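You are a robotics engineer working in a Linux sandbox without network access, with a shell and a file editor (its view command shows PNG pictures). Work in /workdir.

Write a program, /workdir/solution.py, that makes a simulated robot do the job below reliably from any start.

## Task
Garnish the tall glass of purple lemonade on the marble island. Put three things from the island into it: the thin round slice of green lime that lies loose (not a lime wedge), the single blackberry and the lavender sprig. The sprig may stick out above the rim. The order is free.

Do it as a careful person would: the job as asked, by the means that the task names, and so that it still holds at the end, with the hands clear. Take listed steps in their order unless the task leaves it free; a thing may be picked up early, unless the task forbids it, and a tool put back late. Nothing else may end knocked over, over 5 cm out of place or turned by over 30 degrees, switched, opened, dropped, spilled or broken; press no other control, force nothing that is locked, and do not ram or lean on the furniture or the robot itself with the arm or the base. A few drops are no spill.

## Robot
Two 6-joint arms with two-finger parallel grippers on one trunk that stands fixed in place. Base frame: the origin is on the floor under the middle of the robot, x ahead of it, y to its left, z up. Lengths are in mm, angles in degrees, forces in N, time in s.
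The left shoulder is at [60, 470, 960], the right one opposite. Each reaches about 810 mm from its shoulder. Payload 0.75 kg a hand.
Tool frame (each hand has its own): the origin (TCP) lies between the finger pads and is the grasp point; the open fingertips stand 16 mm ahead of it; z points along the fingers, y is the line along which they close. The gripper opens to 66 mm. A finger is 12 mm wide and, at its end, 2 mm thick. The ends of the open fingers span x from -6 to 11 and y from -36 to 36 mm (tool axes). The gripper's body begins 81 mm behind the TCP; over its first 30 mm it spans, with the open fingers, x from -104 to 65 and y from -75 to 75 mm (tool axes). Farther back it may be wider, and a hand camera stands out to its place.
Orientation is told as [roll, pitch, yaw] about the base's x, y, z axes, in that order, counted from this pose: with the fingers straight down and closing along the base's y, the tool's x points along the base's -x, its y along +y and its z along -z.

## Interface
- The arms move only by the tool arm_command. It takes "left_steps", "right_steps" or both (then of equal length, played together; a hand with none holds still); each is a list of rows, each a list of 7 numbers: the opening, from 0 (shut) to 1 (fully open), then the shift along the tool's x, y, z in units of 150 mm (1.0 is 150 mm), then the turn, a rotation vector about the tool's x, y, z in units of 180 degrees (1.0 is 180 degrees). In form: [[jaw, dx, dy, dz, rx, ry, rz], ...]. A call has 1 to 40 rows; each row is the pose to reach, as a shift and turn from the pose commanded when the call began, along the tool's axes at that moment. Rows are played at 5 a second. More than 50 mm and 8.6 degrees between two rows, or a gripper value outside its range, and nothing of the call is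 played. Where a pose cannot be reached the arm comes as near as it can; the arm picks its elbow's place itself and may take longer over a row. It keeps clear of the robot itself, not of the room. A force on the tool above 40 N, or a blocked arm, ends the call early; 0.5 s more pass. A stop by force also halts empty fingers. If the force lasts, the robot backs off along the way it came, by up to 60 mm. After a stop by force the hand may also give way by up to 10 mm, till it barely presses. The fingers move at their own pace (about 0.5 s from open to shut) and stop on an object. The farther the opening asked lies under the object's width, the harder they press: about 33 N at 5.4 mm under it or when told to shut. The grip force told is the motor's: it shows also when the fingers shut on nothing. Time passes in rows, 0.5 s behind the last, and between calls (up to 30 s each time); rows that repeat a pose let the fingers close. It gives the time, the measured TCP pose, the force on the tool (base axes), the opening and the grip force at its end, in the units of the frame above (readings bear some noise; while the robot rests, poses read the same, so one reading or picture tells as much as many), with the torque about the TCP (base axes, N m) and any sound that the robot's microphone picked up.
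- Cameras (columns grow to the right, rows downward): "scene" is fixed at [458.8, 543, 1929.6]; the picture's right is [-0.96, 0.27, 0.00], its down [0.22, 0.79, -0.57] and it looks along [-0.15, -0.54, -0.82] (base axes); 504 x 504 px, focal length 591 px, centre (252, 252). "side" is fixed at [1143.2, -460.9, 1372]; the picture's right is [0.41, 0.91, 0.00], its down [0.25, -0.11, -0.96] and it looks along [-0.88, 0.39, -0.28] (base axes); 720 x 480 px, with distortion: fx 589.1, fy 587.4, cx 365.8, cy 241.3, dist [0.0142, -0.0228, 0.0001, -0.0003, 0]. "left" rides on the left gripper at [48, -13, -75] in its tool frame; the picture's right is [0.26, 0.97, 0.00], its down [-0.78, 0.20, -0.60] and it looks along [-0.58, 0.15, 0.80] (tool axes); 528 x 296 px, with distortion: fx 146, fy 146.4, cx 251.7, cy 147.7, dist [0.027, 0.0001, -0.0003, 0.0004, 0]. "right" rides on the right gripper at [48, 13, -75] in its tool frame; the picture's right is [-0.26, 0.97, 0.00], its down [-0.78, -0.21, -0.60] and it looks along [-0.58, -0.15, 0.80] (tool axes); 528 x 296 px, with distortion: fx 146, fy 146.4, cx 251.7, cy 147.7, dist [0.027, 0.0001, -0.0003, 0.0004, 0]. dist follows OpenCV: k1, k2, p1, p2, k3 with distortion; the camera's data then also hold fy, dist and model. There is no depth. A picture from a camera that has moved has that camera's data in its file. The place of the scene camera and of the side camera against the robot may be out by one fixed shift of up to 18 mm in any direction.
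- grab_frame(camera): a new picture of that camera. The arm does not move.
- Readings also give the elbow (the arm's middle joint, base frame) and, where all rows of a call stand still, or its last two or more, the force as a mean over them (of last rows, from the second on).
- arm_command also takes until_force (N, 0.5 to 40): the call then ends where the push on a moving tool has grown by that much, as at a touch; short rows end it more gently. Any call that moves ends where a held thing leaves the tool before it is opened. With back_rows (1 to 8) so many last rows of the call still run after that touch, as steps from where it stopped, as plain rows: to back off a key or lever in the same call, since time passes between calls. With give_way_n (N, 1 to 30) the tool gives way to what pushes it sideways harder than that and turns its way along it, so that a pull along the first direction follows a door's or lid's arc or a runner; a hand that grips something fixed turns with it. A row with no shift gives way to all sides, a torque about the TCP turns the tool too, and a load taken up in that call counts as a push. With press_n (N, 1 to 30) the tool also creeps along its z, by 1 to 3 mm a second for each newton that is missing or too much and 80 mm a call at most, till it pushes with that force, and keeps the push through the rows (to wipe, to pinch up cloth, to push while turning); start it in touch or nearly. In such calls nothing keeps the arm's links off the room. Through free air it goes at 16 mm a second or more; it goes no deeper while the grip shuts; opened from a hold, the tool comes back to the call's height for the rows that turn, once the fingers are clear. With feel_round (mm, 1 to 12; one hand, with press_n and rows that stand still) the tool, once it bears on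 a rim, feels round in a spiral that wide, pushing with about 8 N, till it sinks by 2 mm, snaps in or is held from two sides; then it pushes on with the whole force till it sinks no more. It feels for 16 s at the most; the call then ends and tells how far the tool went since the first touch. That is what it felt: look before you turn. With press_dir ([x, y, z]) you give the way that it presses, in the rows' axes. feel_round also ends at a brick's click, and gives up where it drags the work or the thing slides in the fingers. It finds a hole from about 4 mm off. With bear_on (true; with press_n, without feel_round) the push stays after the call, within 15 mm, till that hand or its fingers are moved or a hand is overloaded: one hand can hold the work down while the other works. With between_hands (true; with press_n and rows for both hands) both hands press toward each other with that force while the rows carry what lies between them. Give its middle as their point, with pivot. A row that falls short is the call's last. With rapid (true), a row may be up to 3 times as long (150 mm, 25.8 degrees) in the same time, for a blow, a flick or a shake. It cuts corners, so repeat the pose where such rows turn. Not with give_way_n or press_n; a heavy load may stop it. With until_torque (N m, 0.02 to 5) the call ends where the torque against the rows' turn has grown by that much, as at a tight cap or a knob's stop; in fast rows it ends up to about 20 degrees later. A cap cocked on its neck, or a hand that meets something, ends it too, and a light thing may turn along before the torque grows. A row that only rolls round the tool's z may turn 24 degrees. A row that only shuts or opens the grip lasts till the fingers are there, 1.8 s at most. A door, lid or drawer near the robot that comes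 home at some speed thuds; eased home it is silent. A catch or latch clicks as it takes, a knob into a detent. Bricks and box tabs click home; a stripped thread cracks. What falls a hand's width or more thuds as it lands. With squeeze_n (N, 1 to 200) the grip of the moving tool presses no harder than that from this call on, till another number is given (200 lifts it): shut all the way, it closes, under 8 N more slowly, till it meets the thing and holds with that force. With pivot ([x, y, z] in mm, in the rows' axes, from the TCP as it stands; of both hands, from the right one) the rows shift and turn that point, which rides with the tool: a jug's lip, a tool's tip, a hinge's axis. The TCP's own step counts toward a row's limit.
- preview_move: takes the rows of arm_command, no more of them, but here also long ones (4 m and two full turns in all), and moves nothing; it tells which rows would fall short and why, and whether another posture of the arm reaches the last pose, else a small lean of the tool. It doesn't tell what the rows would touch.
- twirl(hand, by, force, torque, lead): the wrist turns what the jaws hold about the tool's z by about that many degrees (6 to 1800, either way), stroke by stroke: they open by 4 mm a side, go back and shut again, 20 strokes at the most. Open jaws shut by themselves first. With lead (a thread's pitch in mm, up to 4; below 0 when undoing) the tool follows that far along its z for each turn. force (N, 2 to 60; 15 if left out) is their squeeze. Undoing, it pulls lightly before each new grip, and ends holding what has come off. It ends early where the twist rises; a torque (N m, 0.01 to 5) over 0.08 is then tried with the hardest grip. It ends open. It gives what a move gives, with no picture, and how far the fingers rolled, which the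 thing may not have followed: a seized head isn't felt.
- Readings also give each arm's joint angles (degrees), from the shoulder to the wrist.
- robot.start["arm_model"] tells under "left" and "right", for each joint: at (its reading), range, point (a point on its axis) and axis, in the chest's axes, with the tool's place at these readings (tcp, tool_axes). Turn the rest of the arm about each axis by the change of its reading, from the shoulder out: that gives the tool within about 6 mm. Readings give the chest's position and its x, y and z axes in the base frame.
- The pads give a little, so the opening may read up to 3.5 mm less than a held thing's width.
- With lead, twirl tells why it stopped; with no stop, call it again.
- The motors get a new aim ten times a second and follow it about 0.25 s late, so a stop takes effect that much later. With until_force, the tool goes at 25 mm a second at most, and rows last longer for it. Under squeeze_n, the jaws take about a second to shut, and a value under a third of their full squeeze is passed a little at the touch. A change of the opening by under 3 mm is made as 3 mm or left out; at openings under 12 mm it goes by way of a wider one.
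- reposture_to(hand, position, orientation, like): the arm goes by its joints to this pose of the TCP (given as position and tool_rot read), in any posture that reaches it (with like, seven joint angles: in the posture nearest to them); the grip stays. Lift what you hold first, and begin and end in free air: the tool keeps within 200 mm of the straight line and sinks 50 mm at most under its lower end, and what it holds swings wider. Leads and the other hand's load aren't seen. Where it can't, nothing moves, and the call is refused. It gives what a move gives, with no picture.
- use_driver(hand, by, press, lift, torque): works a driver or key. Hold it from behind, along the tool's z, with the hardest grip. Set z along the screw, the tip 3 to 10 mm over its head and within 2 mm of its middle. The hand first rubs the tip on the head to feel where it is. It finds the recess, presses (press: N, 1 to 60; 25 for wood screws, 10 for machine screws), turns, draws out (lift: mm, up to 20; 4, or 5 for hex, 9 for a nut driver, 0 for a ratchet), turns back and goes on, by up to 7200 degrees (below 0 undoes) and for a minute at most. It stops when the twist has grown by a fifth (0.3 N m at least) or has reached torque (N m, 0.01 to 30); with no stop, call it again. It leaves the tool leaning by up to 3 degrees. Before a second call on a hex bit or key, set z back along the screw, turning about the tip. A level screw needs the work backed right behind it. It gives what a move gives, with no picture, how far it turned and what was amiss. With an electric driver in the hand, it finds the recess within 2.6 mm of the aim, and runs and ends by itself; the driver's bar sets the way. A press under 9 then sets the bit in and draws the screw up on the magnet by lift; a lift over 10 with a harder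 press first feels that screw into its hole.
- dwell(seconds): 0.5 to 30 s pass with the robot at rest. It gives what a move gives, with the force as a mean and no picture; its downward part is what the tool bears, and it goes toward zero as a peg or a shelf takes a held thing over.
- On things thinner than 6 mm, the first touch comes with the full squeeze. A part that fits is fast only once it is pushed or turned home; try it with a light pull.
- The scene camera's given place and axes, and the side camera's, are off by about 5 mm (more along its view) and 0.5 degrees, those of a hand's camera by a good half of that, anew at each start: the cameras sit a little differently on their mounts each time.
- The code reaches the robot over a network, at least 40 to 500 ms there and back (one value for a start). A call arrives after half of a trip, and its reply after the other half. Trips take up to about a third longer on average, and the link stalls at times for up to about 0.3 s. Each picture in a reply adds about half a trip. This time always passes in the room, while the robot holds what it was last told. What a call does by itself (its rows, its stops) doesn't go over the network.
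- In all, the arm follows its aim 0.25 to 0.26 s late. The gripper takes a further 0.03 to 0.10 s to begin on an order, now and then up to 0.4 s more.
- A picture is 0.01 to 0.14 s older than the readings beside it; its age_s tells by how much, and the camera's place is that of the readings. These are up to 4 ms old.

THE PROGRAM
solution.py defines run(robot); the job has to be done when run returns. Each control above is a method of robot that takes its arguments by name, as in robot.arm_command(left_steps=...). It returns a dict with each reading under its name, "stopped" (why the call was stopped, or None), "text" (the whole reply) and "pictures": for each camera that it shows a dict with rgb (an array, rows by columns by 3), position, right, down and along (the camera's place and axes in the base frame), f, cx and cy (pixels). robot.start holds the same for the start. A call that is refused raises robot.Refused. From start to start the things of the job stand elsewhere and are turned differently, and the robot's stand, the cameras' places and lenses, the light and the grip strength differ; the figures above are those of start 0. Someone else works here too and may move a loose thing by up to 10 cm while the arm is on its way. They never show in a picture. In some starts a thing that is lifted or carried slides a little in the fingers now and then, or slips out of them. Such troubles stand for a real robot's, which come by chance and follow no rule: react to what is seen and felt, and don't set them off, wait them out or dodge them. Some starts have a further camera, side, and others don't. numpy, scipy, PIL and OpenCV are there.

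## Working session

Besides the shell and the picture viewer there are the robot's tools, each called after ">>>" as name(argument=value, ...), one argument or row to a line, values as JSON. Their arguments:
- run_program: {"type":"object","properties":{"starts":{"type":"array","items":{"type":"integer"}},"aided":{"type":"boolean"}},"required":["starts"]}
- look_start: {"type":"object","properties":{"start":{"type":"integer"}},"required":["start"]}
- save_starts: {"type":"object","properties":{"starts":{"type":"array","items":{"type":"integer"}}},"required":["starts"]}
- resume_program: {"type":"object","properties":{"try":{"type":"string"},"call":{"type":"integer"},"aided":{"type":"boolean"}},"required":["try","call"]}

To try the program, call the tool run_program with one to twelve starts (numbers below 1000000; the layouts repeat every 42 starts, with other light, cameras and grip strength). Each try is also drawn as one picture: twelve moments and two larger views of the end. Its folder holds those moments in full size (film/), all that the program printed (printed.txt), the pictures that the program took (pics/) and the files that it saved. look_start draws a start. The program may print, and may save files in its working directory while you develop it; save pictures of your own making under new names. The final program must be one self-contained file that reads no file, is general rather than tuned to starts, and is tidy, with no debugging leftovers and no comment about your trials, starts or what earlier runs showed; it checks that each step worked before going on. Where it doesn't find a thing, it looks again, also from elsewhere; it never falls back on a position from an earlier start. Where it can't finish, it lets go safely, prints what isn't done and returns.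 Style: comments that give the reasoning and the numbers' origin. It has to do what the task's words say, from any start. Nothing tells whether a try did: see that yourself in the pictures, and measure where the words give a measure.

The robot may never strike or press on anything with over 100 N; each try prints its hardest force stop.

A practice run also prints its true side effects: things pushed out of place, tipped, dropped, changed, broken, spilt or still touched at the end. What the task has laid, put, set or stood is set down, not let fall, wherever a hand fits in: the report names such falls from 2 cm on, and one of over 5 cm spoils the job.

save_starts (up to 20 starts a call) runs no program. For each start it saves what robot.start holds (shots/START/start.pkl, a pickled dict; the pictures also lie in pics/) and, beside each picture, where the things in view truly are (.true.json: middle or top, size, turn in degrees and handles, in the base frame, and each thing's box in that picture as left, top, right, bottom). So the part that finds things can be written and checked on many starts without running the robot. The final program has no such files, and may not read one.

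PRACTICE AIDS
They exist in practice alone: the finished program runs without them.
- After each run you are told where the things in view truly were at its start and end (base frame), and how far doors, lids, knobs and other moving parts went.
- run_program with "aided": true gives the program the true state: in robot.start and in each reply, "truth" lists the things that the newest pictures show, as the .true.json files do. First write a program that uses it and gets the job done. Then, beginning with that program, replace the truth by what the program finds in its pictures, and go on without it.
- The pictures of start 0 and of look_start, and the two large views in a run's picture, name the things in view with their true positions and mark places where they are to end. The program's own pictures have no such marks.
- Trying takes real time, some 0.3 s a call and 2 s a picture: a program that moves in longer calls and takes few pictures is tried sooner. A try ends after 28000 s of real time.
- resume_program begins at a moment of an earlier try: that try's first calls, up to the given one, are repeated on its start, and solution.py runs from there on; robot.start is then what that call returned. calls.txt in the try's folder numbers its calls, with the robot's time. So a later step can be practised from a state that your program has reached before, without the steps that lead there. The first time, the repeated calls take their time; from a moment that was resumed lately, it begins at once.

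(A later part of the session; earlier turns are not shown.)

View /workdir/m1.png

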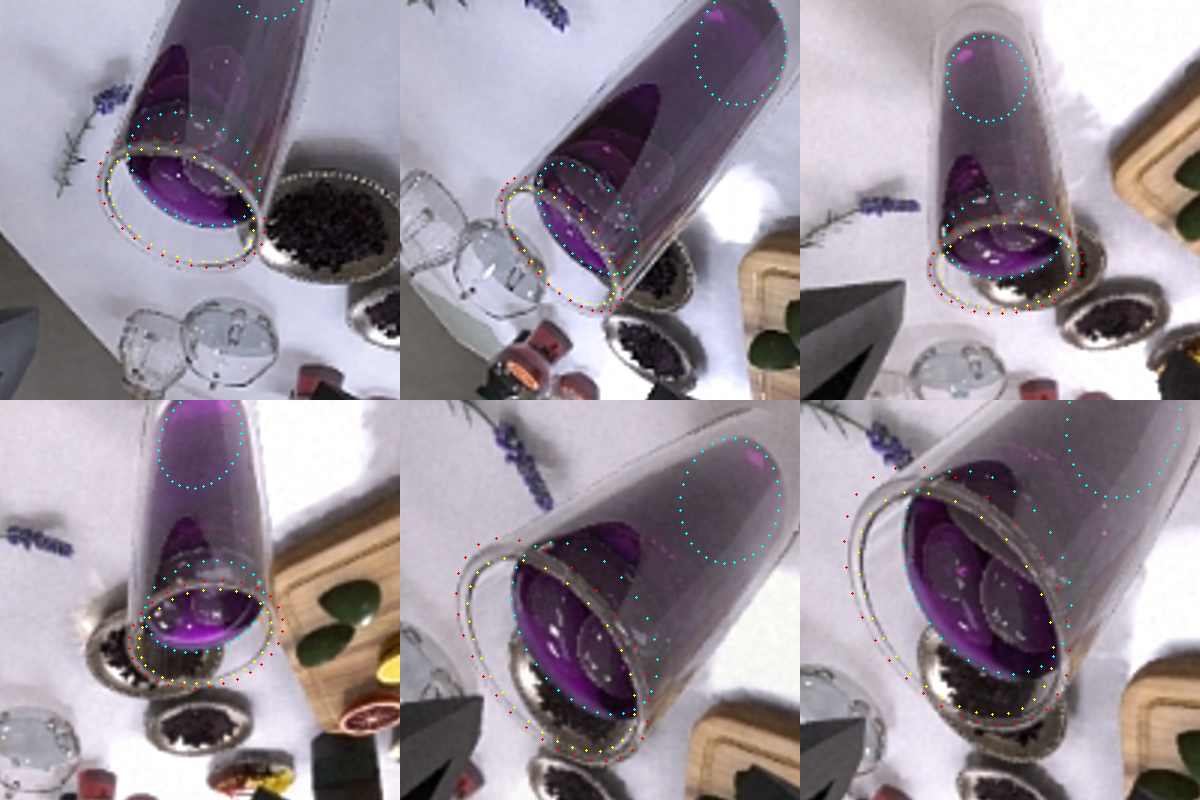

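```bash
cd /workdir; ls; ls dev runs; cat dev/lib0.py dev/kin0.py dev/lib1.py
```

```text
dev
m1.png
m2.png
mont.py
pics
runs
shots
solution.py
start0
summ.py
dev:
cal.pkl
calib1.py
calib2.py
col.py
e1.py
e2.py
e3.py
e4.py
e5.py
geo.py
gl1.py
k.py
kin0.py
lag1.py
lib0.py
lib1.py

runs:
003_start1
004_start17
004_start23
004_start34
005_start17
005_start23
006_start23
007_start23
import numpy as np, cv2, time, pickle
from scipy.spatial.transform import Rotation as Rot
R0=np.diag([-1.,1.,-1.])
def rot_of(rpy): return Rot.from_euler('xyz',rpy,degrees=True).as_matrix()@R0
def rpy_of(R): return Rot.from_matrix(R@R0).as_euler('xyz',degrees=True)
def aim(az,tilt,roll=0.):
    return Rot.from_euler('z',az,degrees=True).as_matrix()@Rot.from_euler('y',-tilt,degrees=True).as_matrix()@R0@Rot.from_euler('z',roll,degrees=True).as_matrix()
LOG=[]
def dbg(*a):
    with open('dbg.txt','a') as f: print(*a,file=f)
def keep(tag,r,**k):
    LOG.append(dict(tag=tag,r=r,**k))
def dump():
    pickle.dump(LOG,open('log.pkl','wb'))
class Arm:
    def __init__(s,robot,name):
        s.robot=robot;s.name=name;s.take(robot.start);s.cp=s.p.copy();s.cR=s.R.copy();s.jaw=min(1,s.w/66)
    def take(s,r):
        n=s.name
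        s.r=r
        s.p=np.array(r[n+'_position'],float);s.R=rot_of(r[n+'_tool_rot']);s.w=r[n+'_grip_width'];s.f=np.array(r[n+'_ft_force']);s.q=np.array(r[n+'_joint angles'])
    def go(s,p,R=None,jaw=None,step=30.,turn=6.,hold=1,**kw):
        R=s.cR if R is None else R
        p=np.array(p,float)
        if jaw is not None: s.jaw=jaw
        d=s.cR.T@(p-s.cp);rv=Rot.from_matrix(s.cR.T@R).as_rotvec(degrees=True)
        n=int(max(1,np.ceil(np.linalg.norm(d)/step),np.ceil(np.linalg.norm(rv)/turn)))
        n=min(n,40-hold)
        rows=[[s.jaw,*(d*min(k,n)/n/150),*(rv*min(k,n)/n/180)] for k in range(1,n+1+hold)]
        rows=[[float(x) for x in r] for r in rows]
        t=time.time()
        r=s.robot.arm_command(**{s.name+'_steps':rows},**kw)
        s.take(r);s.cp=p;s.cR=R
        dbg(s.name,'go',np.round(p,1),'got',s.p,'err',np.round(s.p-p,1),'rot',np.round(Rot.from_matrix(s.R@R.T).as_rotvec(degrees=True),1),'F',s.f,'w',s.w,r[s.name+'_grasp_force'],'stop',r['stopped'],'pics',list(r['pictures']),'t',r['t'],round(time.time()-t,1))
        if r['stopped']: dbg(r['text'][:200]); s.cp=s.p.copy();s.cR=s.R.copy()
        return r
    def look(s,tag,cam=None):
        r=s.robot.grab_frame(camera=cam or s.name);keep(tag,r,arm=s.name,p=s.p,R=s.R,q=s.q,w=s.w);return r
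def truth(r): return {t['name']:t for t in r.get('truth',[])}
SH={'left':np.array([60.,470,960]),'right':np.array([60.,-470,960])}
SG={'left':-1.,'right':1.}
L1,L2,L3,KINK=305.9,300.,199.7,11.31
LIM=np.array([[-175,175],[-104,70],[12,178],[-175,175],[-105,126],[-175,175.]])
def rz(a): a=np.radians(a);c,s=np.cos(a),np.sin(a);return np.array([[c,-s,0],[s,c,0],[0,0,1.]])
def ry(a): a=np.radians(a);c,s=np.cos(a),np.sin(a);return np.array([[c,0,s],[0,1,0],[-s,0,c]])
def fk(n,q):
    s=SG[n];W=rz(s*q[0]);e=SH[n]+W@ry(q[1]+KINK)[:,2]*L1;F=W@ry(q[1]+q[2]);w=e+F[:,2]*L2
    R=F@rz(s*q[3])@ry(q[4])@rz(s*q[5]);return w+R[:,2]*L3,R,e,w
def ik(n,p,R,flip=False):
    s=SG[n];d=p-R[:,2]*L3-SH[n];D=np.linalg.norm(d)
    if D>L1+L2-1: return None
    az=np.degrees(np.arctan2(d[1],d[0]));el=np.degrees(np.arctan2(np.hypot(d[0],d[1]),d[2]))
    f1=el-np.degrees(np.arccos((L1**2+D*D-L2**2)/(2*L1*D)));f2=el+np.degrees(np.arccos((L2**2+D*D-L1**2)/(2*L2*D)))
    M=(rz(az)@ry(f2)).T@R
    k=-1 if flip else 1
    a=np.degrees(np.arctan2(k*M[1,2],k*M[0,2]));b=k*np.degrees(np.arccos(np.clip(M[2,2],-1,1)));c=np.degrees(np.arctan2(k*M[2,1],-k*M[2,0]))
    return np.array([s*az,f1-KINK,f2-f1+KINK,s*a,b,s*c])
def box(x,y,z,d=15):
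    g=[np.linspace(a,b,int(np.ceil(abs(b-a)/d))+1) for a,b in (x,y,z)]
    return np.stack(np.meshgrid(*g),-1).reshape(-1,3)
def hand_pts(w=66):
    P=[box((-40,65),(-75,75),(-81,-125)),box((-110,-40),(-28,28),(-81,-135)),box((-35,35),(-35,35),(-125,-230))]
    for z in np.linspace(16,-81,10):
        t=(16-z)/97
        for s in(-1,1): P.append(box((-6-14*t,11+14*t),(s*w/2,s*(w/2+3+40*t)),(z,z)))
    return np.vstack(P)
HP=hand_pts()
def clearance(n,p,R,obs,H=HP):
    q=ik(n,p,R)
    if q is None or (q<LIM[:,0]+3).any() or (q>LIM[:,1]-3).any(): return -99
    _,_,e,w=fk(n,q)
    X=H@R.T+p;A=e+np.linspace(0,1,10)[:,None]*(w-e)
    c=X[:,2].min()-915
    for (x,y,r,top) in obs:
        for P,m in((X,0),(A,35)):
            c=min(c,np.hypot(np.maximum(np.hypot(P[:,0]-x,P[:,1]-y)-r,0),np.maximum(P[:,2]-top,0)).min()-m)
    return c
def path_clear(n,p0,Ra,p1,Rb,obs):
    rv=Rot.from_matrix(Ra.T@Rb).as_rotvec()
    return min(clearance(n,p0+(p1-p0)*t,Ra@Rot.from_rotvec(rv*t).as_matrix(),obs) for t in np.linspace(0,1,12))
def obstacles(T):
    return [(*t['centre'][:2],max(t['size'][:2])/2,t['foot_top_z'][1]) for k,t in T.items() if k in('tall cocktail glass','large shaker tin','small shaker tin','ribbed glass teapot','round glass teapot','sugar syrup cup','vodka bottle')]
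class CArm(Arm):
    def __init__(s,robot,name,dq):
        super().__init__(robot,name);s.dq=np.array(dq,float)
    def true(s):
        q=np.delete(s.q,2);p0,Ra,_,_=fk(s.name,q);p,R,_,_=fk(s.name,q+s.dq);return s.p+p-p0,R@Ra.T@s.R
    def read_of(s,p,R):
        q0=np.delete(s.q,2)
        qs=[q for q in (ik(s.name,p,R),ik(s.name,p,R,True))]
        q=min(qs,key=lambda q:np.abs(q-q0).sum())
        return fk(s.name,q-s.dq)[:2]
    def to(s,p,R,fix=0,**kw):
        p=np.array(p,float);a,Ra=s.read_of(p,R)
        r=s.go(a,Ra,**kw)
        for k in range(fix):
            e=p-s.true()[0]
            if np.linalg.norm(e)<1.2: break
            r=s.go(s.cp+e,hold=2)
        s.show(r)
        return r
    def show(s,r,tag=''):
        T=truth(r);p,R=s.true()
        dbg('   true',tag,np.round(p,1),'|',[(k[:4],t['centre'],t['yaw'],t['tilt'],np.round(R.T@(t['centre']-p)).tolist()) for k,t in T.items() if k in('lime slice','blackberry','lavender sprig')],T['tall cocktail glass']['centre'],[t['centre'] for t in r['truth'] if t['name']=='ice cube'])
    def wait(s,t):
        r=s.robot.dwell(seconds=t);s.take(r);s.show(r,'dwell')
```

```bash
cd /workdir/dev; cat geo.py col.py calib1.py calib2.py gl1.py e5.py; cat ../mont.py
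```

```text
import numpy as np, cv2, pickle, json
from scipy.spatial.transform import Rotation as Rot
from PIL import Image, ImageDraw
import sys; sys.path.insert(0,'/workdir')
from mont import mont
def camR(p):
    M=np.array([p['right'],p['down'],p['along']],float).T
    u,_,v=np.linalg.svd(M);return u@v
def K_of(p): return np.array([[p['f'],0,p['cx']],[0,p.get('fy',p['f']),p['cy']],[0,0,1.]])
def D_of(p): return np.array(p.get('dist',np.zeros(5)),float)
def proj(p,X,R=None,c=None):
    R=camR(p) if R is None else R;c=np.array(p['position']) if c is None else c
    Y=(np.atleast_2d(X)-c)@R
    uv=cv2.projectPoints(Y.astype(float),np.zeros(3),np.zeros(3),K_of(p),D_of(p))[0].reshape(-1,2)
    uv[Y[:,2]<=0]=np.nan
    return uv
def circle(c,r,z,n=40):
    a=np.linspace(0,2*np.pi,n);return np.c_[c[0]+r*np.cos(a),c[1]+r*np.sin(a),np.full(n,z)]
def overlay(p,T,s=1.5):
    im=Image.fromarray(p['rgb']).resize((int(p['rgb'].shape[1]*s),int(p['rgb'].shape[0]*s)),Image.BICUBIC);d=ImageDraw.Draw(im)
    def pl(X,col):
        uv=(proj(p,X)+.5)*s
        if np.isfinite(uv).all() and np.abs(uv).max()<5000: d.line([tuple(x) for x in uv],fill=col)
    for t in T:
        if t['name'] in('lime slice','blackberry','tall cocktail glass','large shaker tin'):
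            for z in t['foot_top_z']: pl(circle(t['centre'],t['size'][0]/2,z),(255,0,0))
    return im
from geo import *
from scipy import ndimage as ni
def white(p):
    im=p['rgb'].astype(np.float32)
    h,w=im.shape[:2];ys,xs=np.mgrid[0:h:4,0:w:4]
    d=np.c_[(xs.ravel()-p['cx'])/p['f'],(ys.ravel()-p['cy'])/p['f'],np.ones(xs.size)]@camR(p).T
    t=(915-p['position'][2])/np.minimum(d[:,2],-1e-3);X=p['position']+d*t[:,None]
    c=im[ys.ravel(),xs.ravel()]
    ok=(X[:,0]>280)&(X[:,0]<650)&(abs(X[:,1])<480)&(c.max(1)<250)&(c.min(1)>.7*c.max(1))&(c.mean(1)>70)
    c=c[ok]
    if len(c)<20: return np.ones(3),150
    c=c[c.mean(1)>=np.percentile(c.mean(1),50)]
    wv=np.median(c/c.mean(1)[:,None],0);return wv,np.median(c.mean(1))
if __name__=='__main__':
    ims=[]
    P=[]
    for s,ks in((23,(12,33,45)),(17,(14,35,47))):
        L=pickle.load(open(f'../runs/005_start{s}/log.pkl','rb'))
        for k in ks: p=list(L[k]['r']['pictures'].values())[0];P.append((p,(100,0,428,200)))
    for s in (2,4,5):
        p=pickle.load(open(f'../shots/{s}/start.pkl','rb'))['pictures']['scene'];P.append((p,(60,210,388,410)))
    for p,b in P:
        wv,lv=white(p);im=cv2.GaussianBlur(p['rgb'].astype(np.float32)/wv.astype(np.float32),(0,0),.6);r,g,bl=im.transpose(2,0,1);v=im.mean(2)+.15*lv
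        print(wv.round(3),lv)
        f=lambda a,k:Image.fromarray(np.clip(128+a*k,0,255).astype(np.uint8)).crop(b)
        ims+=[Image.fromarray(p['rgb']).crop(b),f((np.minimum(r,bl)-g)/v,400),f((bl-np.maximum(r,g))/v,400),f((g-np.maximum(r,bl))/v,600),f((np.minimum(r,g)-bl)/v,300)]
    mont(ims,'../m1.png',5,.95)
from geo import *
from k import *
from scipy import ndimage as ni
from scipy.optimize import least_squares
def rays(p,uv):
    n=cv2.undistortPointsIter(np.array(uv,float).reshape(-1,1,2),K_of(p),D_of(p),None,None,(3,30,1e-8)).reshape(-1,2)
    n=np.c_[n,np.ones(len(n))];return n/np.linalg.norm(n,axis=1)[:,None]
def blob(p,X,kind):
    im=p['rgb'].astype(float);uv=proj(p,X)[0];d=np.linalg.norm(X-p['position'])
    r=146*(20 if kind=='lime' else 11)/d
    if kind=='lime':
        s=(im[...,1]-im[...,2])/(im.sum(2)/3+15);m=s>0.10
        m&=im[...,1]>im[...,0]*.97
    else:
        v=cv2.GaussianBlur(im.mean(2),(0,0),.6);bg=ni.grey_closing(v,size=int(r*4)+7);m=v<.55*bg
    m=ni.binary_fill_holes(m)
    lab,n=ni.label(m);best=None
    for k,sl in enumerate(ni.find_objects(lab)):
        ys,xs=np.nonzero(lab[sl]==k+1);ys+=sl[0].start;xs+=sl[1].start
        if len(xs)<12 or np.hypot(xs.mean()-uv[0],ys.mean()-uv[1])>40 or ys.min()==0: continue
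        ry_=rays(p,np.c_[xs,ys]);w=ry_[:,2]**3/146**2;om=w.sum();c=(ry_*w[:,None]).sum(0);c/=np.linalg.norm(c)
        if kind=='lime':
            cs=abs((camR(p)@c)[2]);ex=(np.pi*19.75**2*cs+39.5*8*np.sqrt(1-cs*cs))/d**2
        else: ex=np.pi*11**2/d**2
        hull=cv2.contourArea(cv2.convexHull(np.c_[xs,ys].astype(np.int32)))
        if .7<om/ex<1.35 and len(xs)>.97*hull and (best is None or abs(np.log(om/ex))<best[0]): best=(abs(np.log(om/ex)),c,d*np.sqrt(ex/om))
    return best and best[1:]
def load(run):
    L=pickle.load(open(run+'/log.pkl','rb'));T=truth(L[0]['r']);O=[]
    for i,e in enumerate(L):
        if e['tag']!='c': continue
        p=e['r']['pictures']['left']
        for kind,nm in(('lime','lime slice'),('berry','blackberry')):
            X=np.array(T[nm]['centre']);b=blob(p,X,kind)
            if b: O.append(dict(i=i,X=X,c=b[0],d=b[1],kind=kind,p=e['p'],R=e['R'],q=np.delete(e['q'],2),cp=p['position'],cR=camR(p)))
    return O
def torque(q):
    p,R,e,w=fk('left',q);S=SH['left'];ms=[(.8,(S+e)/2),(.7,(e+w)/2),(.7,w+R[:,2]*90-R[:,0]*10)]
    W=rz(-q[0]);F=W@ry(q[1]+q[2]);ax=[-W[:,2],W[:,1],W[:,1],-F[:,2],(F@rz(-q[3]))[:,1],-R[:,2]];pt=[S,S,e,e,w,w];fr=[0,0,1,2,2,2]
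    return np.array([sum(np.cross(x-pt[j],[0,0,-9.81e-3*m])@ax[j] for m,x in ms[fr[j]:]) for j in range(6)])
def res(O,model,x):
    out=[]
    for o in O:
        Rc=o['R'].T@o['cR'];tc=o['R'].T@(o['cp']-o['p'])
        p,R=model(o,x)
        Y=(R@Rc).T@(o['X']-p-R@tc);d=np.linalg.norm(Y)
        out.append([*np.degrees(Y/d-o['c'])[:2],d/o['d']-1])
    return np.array(out)
def m_tool(o,x): return o['p']+o['R']@x[3:6],o['R']@Rot.from_rotvec(x[:3],degrees=True).as_matrix()
def m_joint(o,x):
    p0,R0_,_,_=fk('left',o['q']);dq=x[:6].copy()
    if len(x)>9: dq[[1,2,4]]+=x[9:12]*o['tau'][[1,2,4]]
    p,R,_,_=fk('left',o['q']+dq);return o['p']+p-p0+R@x[6:9],R@R0_.T@o['R']
if __name__=='__main__':
  np.set_printoptions(precision=2,suppress=True,linewidth=150)
  for s in(23,34,17):
    O=load(f'../runs/004_start{s}');print(s,len(O))
    for o in O:o['tau']=torque(o['q'])
    for nm,m,n in(('tool',m_tool,6),('joint',m_joint,9),('joint+sag',m_joint,12)):
        f=least_squares(lambda x:np.r_[res(O,m,x)[:,:2].ravel(),x*.01],np.zeros(n),loss='soft_l1',f_scale=.4)
        r=res(O,m,f.x);print(' ',nm,f.x,'rms',r.std(0),'med',np.median(abs(r),0),'size',[np.median([a[2] for a,o in zip(r,O) if o['kind']==k]).round(3) for k in('lime','berry')])
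from calib1 import *
from col import white
def sprig_pts(p,X):
    wv,lv=white(p);im=cv2.GaussianBlur(p['rgb'].astype(np.float32)/wv.astype(np.float32),(0,0),.6);r,g,bl=im.transpose(2,0,1);v=im.mean(2)
    d=np.linalg.norm(X-p['position']);uv=proj(p,X)[0];sc=146/d
    blue=(bl-np.maximum(r,g))/(v+.15*lv);mag=(np.minimum(r,bl)-g)/(v+.15*lv)
    m=ni.binary_closing((blue>.1)&(blue>mag),iterations=2)
    lab,n=ni.label(m);best=None
    for k in range(1,n+1):
        ys,xs=np.nonzero(lab==k)
        if np.hypot(xs.mean()-uv[0],ys.mean()-uv[1])<160*sc+30 and (best is None or len(xs)>len(best[0])): best=(xs,ys)
    if best is None or len(best[0])<15: return {}
    H=np.c_[best[0],best[1]].astype(float)
    k=int(12*sc)*2+5;bg=cv2.morphologyEx(v,cv2.MORPH_CLOSE,cv2.getStructuringElement(2,(k,k)))
    dk=(np.minimum(bg,lv*1.1)-v)/bg
    m2=(dk>.13)&(bg>.55*lv)|m
    lab2,_=ni.label(ni.binary_dilation(m2),np.ones((3,3)));ys,xs=np.nonzero((lab2==lab2[best[1][0],best[0][0]])&m2)
    S=np.c_[xs,ys].astype(float);hc=H.mean(0);dd=np.linalg.norm(S-hc,axis=1);tip=S[dd>dd.max()-1].mean(0)
    u=np.linalg.svd(H-hc,full_matrices=False)[2][0]
    if u@(tip-hc)>0:u=-u
    t=(H-hc)@u;ry_=rays(p,H);w=ry_[:,2]**3
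    out={'tip':tip,'top':hc+u*t.max(),'base':hc+u*t.min()}
    out={k:rays(p,a)[0] for k,a in out.items() if 2<a[0]<525 and 2<a[1]<293}
    if 'top' in out and 'base' in out: c=(ry_*w[:,None]).sum(0);out['head']=c/np.linalg.norm(c)
    return out
def pose(n,o,x):
    p0,R0_,_,_=fk(n,o['q']);p,R,_,_=fk(n,o['q']+x[:6]);p=o['p']+p-p0;R=R@R0_.T@o['R']
    return p+R@(o['R'].T@(o['cp']-o['p'])+x[6:9]),R@o['R'].T@o['cR']
def rec(e):
    p=e['r']['pictures'][e['arm']];return dict(p=e['p'],R=e['R'],q=np.delete(e['q'],2),cp=p['position'],cR=camR(p),pic=p)
if __name__=='__main__':
  np.set_printoptions(precision=2,suppress=True,linewidth=150)
  out={}
  for s in(23,17):
    L=pickle.load(open(f'../runs/005_start{s}/log.pkl','rb'));T=truth(L[0]['r']);X=np.array(T['lavender sprig']['centre']);O=[]
    names=['tip','top','base','head']
    for e in L[1:]:
        if e['arm']!='right' or e['tag']=='jaw':continue
        o=rec(e)
        if e['tag']=='s':
            for k,c in sprig_pts(o['pic'],X).items():O.append(dict(o,k=names.index(k),c=c))
        for kind,nm in(('lime','lime slice'),('berry','blackberry')):
            Y=np.array(T[nm]['centre'])
            if np.isfinite(proj(o['pic'],Y)).all():
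                b=blob(o['pic'],Y,kind)
                if b:O.append(dict(o,k=None,X=Y,c=b[0]))
    a=np.radians(T['lavender sprig']['yaw']);u=np.array([np.cos(a),np.sin(a),0]);F=np.c_[u,np.cross([0,0,1],u),[0,0,1]]
    def res(x):
        r=[]
        for o in O:
            c,R=pose('right',o,x);Y=R.T@((o['X'] if o['k'] is None else X+F@x[9+3*o['k']:12+3*o['k']])-c);r.append(np.degrees(Y/np.linalg.norm(Y)-o['c'])[:2])
        return np.array(r)
    x0=np.r_[np.zeros(9),-102,0,0,102,0,0,50,0,0,75,0,0]
    f=least_squares(lambda x:np.r_[res(x).ravel(),x[:6]*.05,x[6:9]*.08,(x[9]+x[12])*.5,(x[10]+x[13])*.02],x0,loss='cauchy',f_scale=.4)
    r=res(f.x);print(s,len(O),sum(o['k'] is None for o in O),f.x[:9],'med',np.median(abs(r),0),(np.abs(r).max(1)>1).sum());print(f.x[9:].reshape(4,3))
    out[s,'right']=f.x[:9]
    O=load(f'../runs/004_start{s}')
    def res2(x):
        r=[]
        for o in O:
            c,R=pose('left',o,x);Y=R.T@(o['X']-c);r.append(np.degrees(Y/np.linalg.norm(Y)-o['c'])[:2])
        return np.ravel(r)
    out[s,'left']=least_squares(lambda x:np.r_[res2(x),x*.02],np.zeros(9),loss='cauchy',f_scale=.4).x
  pickle.dump(out,open('cal.pkl','wb'));print(out)
from calib2 import *
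np.set_printoptions(precision=1,suppress=True)
cal=pickle.load(open('cal.pkl','rb'))
V=[]
for s in(23,17):
    L=pickle.load(open(f'../runs/005_start{s}/log.pkl','rb'));g=np.array(truth(L[0]['r'])['tall cocktail glass']['centre'])
    for e in L[1:]:
        if e['tag']=='g' and e['arm']=='left':
            o=rec(e);c,R=pose(e['arm'],o,cal[s,e['arm']]);p=o['pic'];wv,lv=white(p)
            im=cv2.GaussianBlur(p['rgb'].astype(np.float32)/wv.astype(np.float32),(0,0),.6);r,gg,b=im.transpose(2,0,1)
            V.append((p,c,R,g,np.clip((np.minimum(r,b)-gg)/(im.mean(2)+.15*lv),0,.2)))
def sil(p,c,R,g,x):
    P=np.vstack([circle(g,x[0],x[1]),circle(g,x[2],x[3])]);uv=proj(p,P,R,c)
    return uv[cv2.convexHull(uv.astype(np.float32),returnPoints=False).ravel()]
def score(x):
    t=0
    for p,c,R,g,m in V:
        h=sil(p,c,R,g,x)
        M=np.zeros(m.shape,np.uint8);cv2.fillConvexPoly(M,np.round(np.clip(h,-2000,2000)*16).astype(np.int32),255,cv2.LINE_AA,4)
        t+=((m-.06)*M/255).sum()*np.linalg.norm(c-g)**2/146**2
    return -t
from scipy.optimize import minimize
f=minimize(score,[33,1047,26,930],method='Powell',options=dict(xtol=.01));print(f.x)
ims=[]
for p,c,R,g,m in [V[k] for k in(4,8,12,14,16,18)]:
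    s=3;im=Image.fromarray(p['rgb']).resize((528*s,296*s),Image.BICUBIC);d=ImageDraw.Draw(im)
    for P,col in((circle(g,40,1073,30),'red'),(circle(g,35,1073,30),'yellow'),(circle(g,f.x[0],f.x[1],30),'cyan'),(circle(g,f.x[2],f.x[3],30),'cyan')):
        for u,v in (proj(p,P,R,c)+.5)*s: d.ellipse([u-1,v-1,u+1,v+1],fill=col)
    u=(proj(p,[g[0],g[1],1040],R,c)[0]*s).astype(int);ims.append(im.crop((u[0]-200,max(u[1]-220,0),u[0]+200,max(u[1]-220,0)+400)))
mont(ims,'../m1.png',3)
def run(robot):
    L=Arm(robot,'left')
    L.go([320,380,1200],aim(-20,10));L.go([380,200,1150],aim(-40,35))
    def jm(dq,n=1,hold=1,prof=None):
        q0=ik('left',L.cp,L.cR);rows=[]
        ts=list(np.arange(1,n+1)/n if prof is None else prof)+[1]*hold
        for t in ts:
            p,R,_,_=fk('left',q0+np.array(dq)*t)
            rows.append([1.,*map(float,L.cR.T@(p-L.cp)/150),*map(float,Rot.from_matrix(L.cR.T@R).as_rotvec(degrees=True)/180)])
        r=robot.arm_command(left_steps=rows);L.take(r);L.cp,L.cR=p,R
        qm=ik('left',L.p,L.R);return qm-q0-dq
    for j in (1,2,0,4,3):
        e=np.eye(6)[j];o=[]
        for sg in(-1,1,-1) if j<3 else (-1,1):
            o.append([round(float(jm(e*sg*.4)[j]),2) for k in range(7 if j in(1,2) else 4)])
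        dbg('slow',j,o)
    for j in(1,2):
        e=np.eye(6)[j]
        for n in(2,4,10):
            dbg('fast',j,n,[np.round(jm(e*sg*6,n),2).tolist() for sg in(-1,1)])
        t=np.arange(1,7)/6;pr=1-(1-t)**2.5
        dbg('ease',j,[np.round(jm(e*sg*6,prof=pr),2).tolist() for sg in(-1,1)])
    jm(-np.eye(6)[1]*3,4)
    for k in range(4):
        r=robot.dwell(seconds=2);L.take(r);dbg('dwell',np.round(ik('left',L.p,L.R)-ik('left',L.cp,L.cR),2))
    for k in range(3): dbg('still',np.round(jm(np.zeros(6),3),2))
    q=ik('left',L.cp,L.cR)
    r=robot.reposture_to(hand='left',position=[380,220,1180],orientation=[0,-35,-40]);L.take(r);L.cp=np.array([380,220,1180.]);L.cR=rot_of([0,-35,-40])
    dbg('repost',r['t'],np.round(ik('left',L.p,L.R)-ik('left',L.cp,L.cR),2),r['text'][:100])
    for j in(1,2,0,3):
        e=np.eye(6)[j];dbg('after',j,[np.round(jm(e*sg*5,8),2).tolist() for sg in(-1,1)])
import sys
from PIL import Image, ImageDraw
def mont(files,out,cols,scale=1,labels=None):
    ims=[Image.open(f).convert('RGB') if isinstance(f,str) else f for f in files]
    w=max(i.width for i in ims);h=max(i.height for i in ims)
    w=int(w*scale);h=int(h*scale)
    rows=(len(ims)+cols-1)//cols
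    M=Image.new('RGB',(w*cols,h*rows))
    for k,im in enumerate(ims):
        im=im.resize((int(im.width*scale),int(im.height*scale)),Image.LANCZOS)
        if labels: ImageDraw.Draw(im).text((3,3),str(labels[k]),fill=(255,255,0))
        M.paste(im,((k%cols)*w,(k//cols)*h))
    M.save(out)
```

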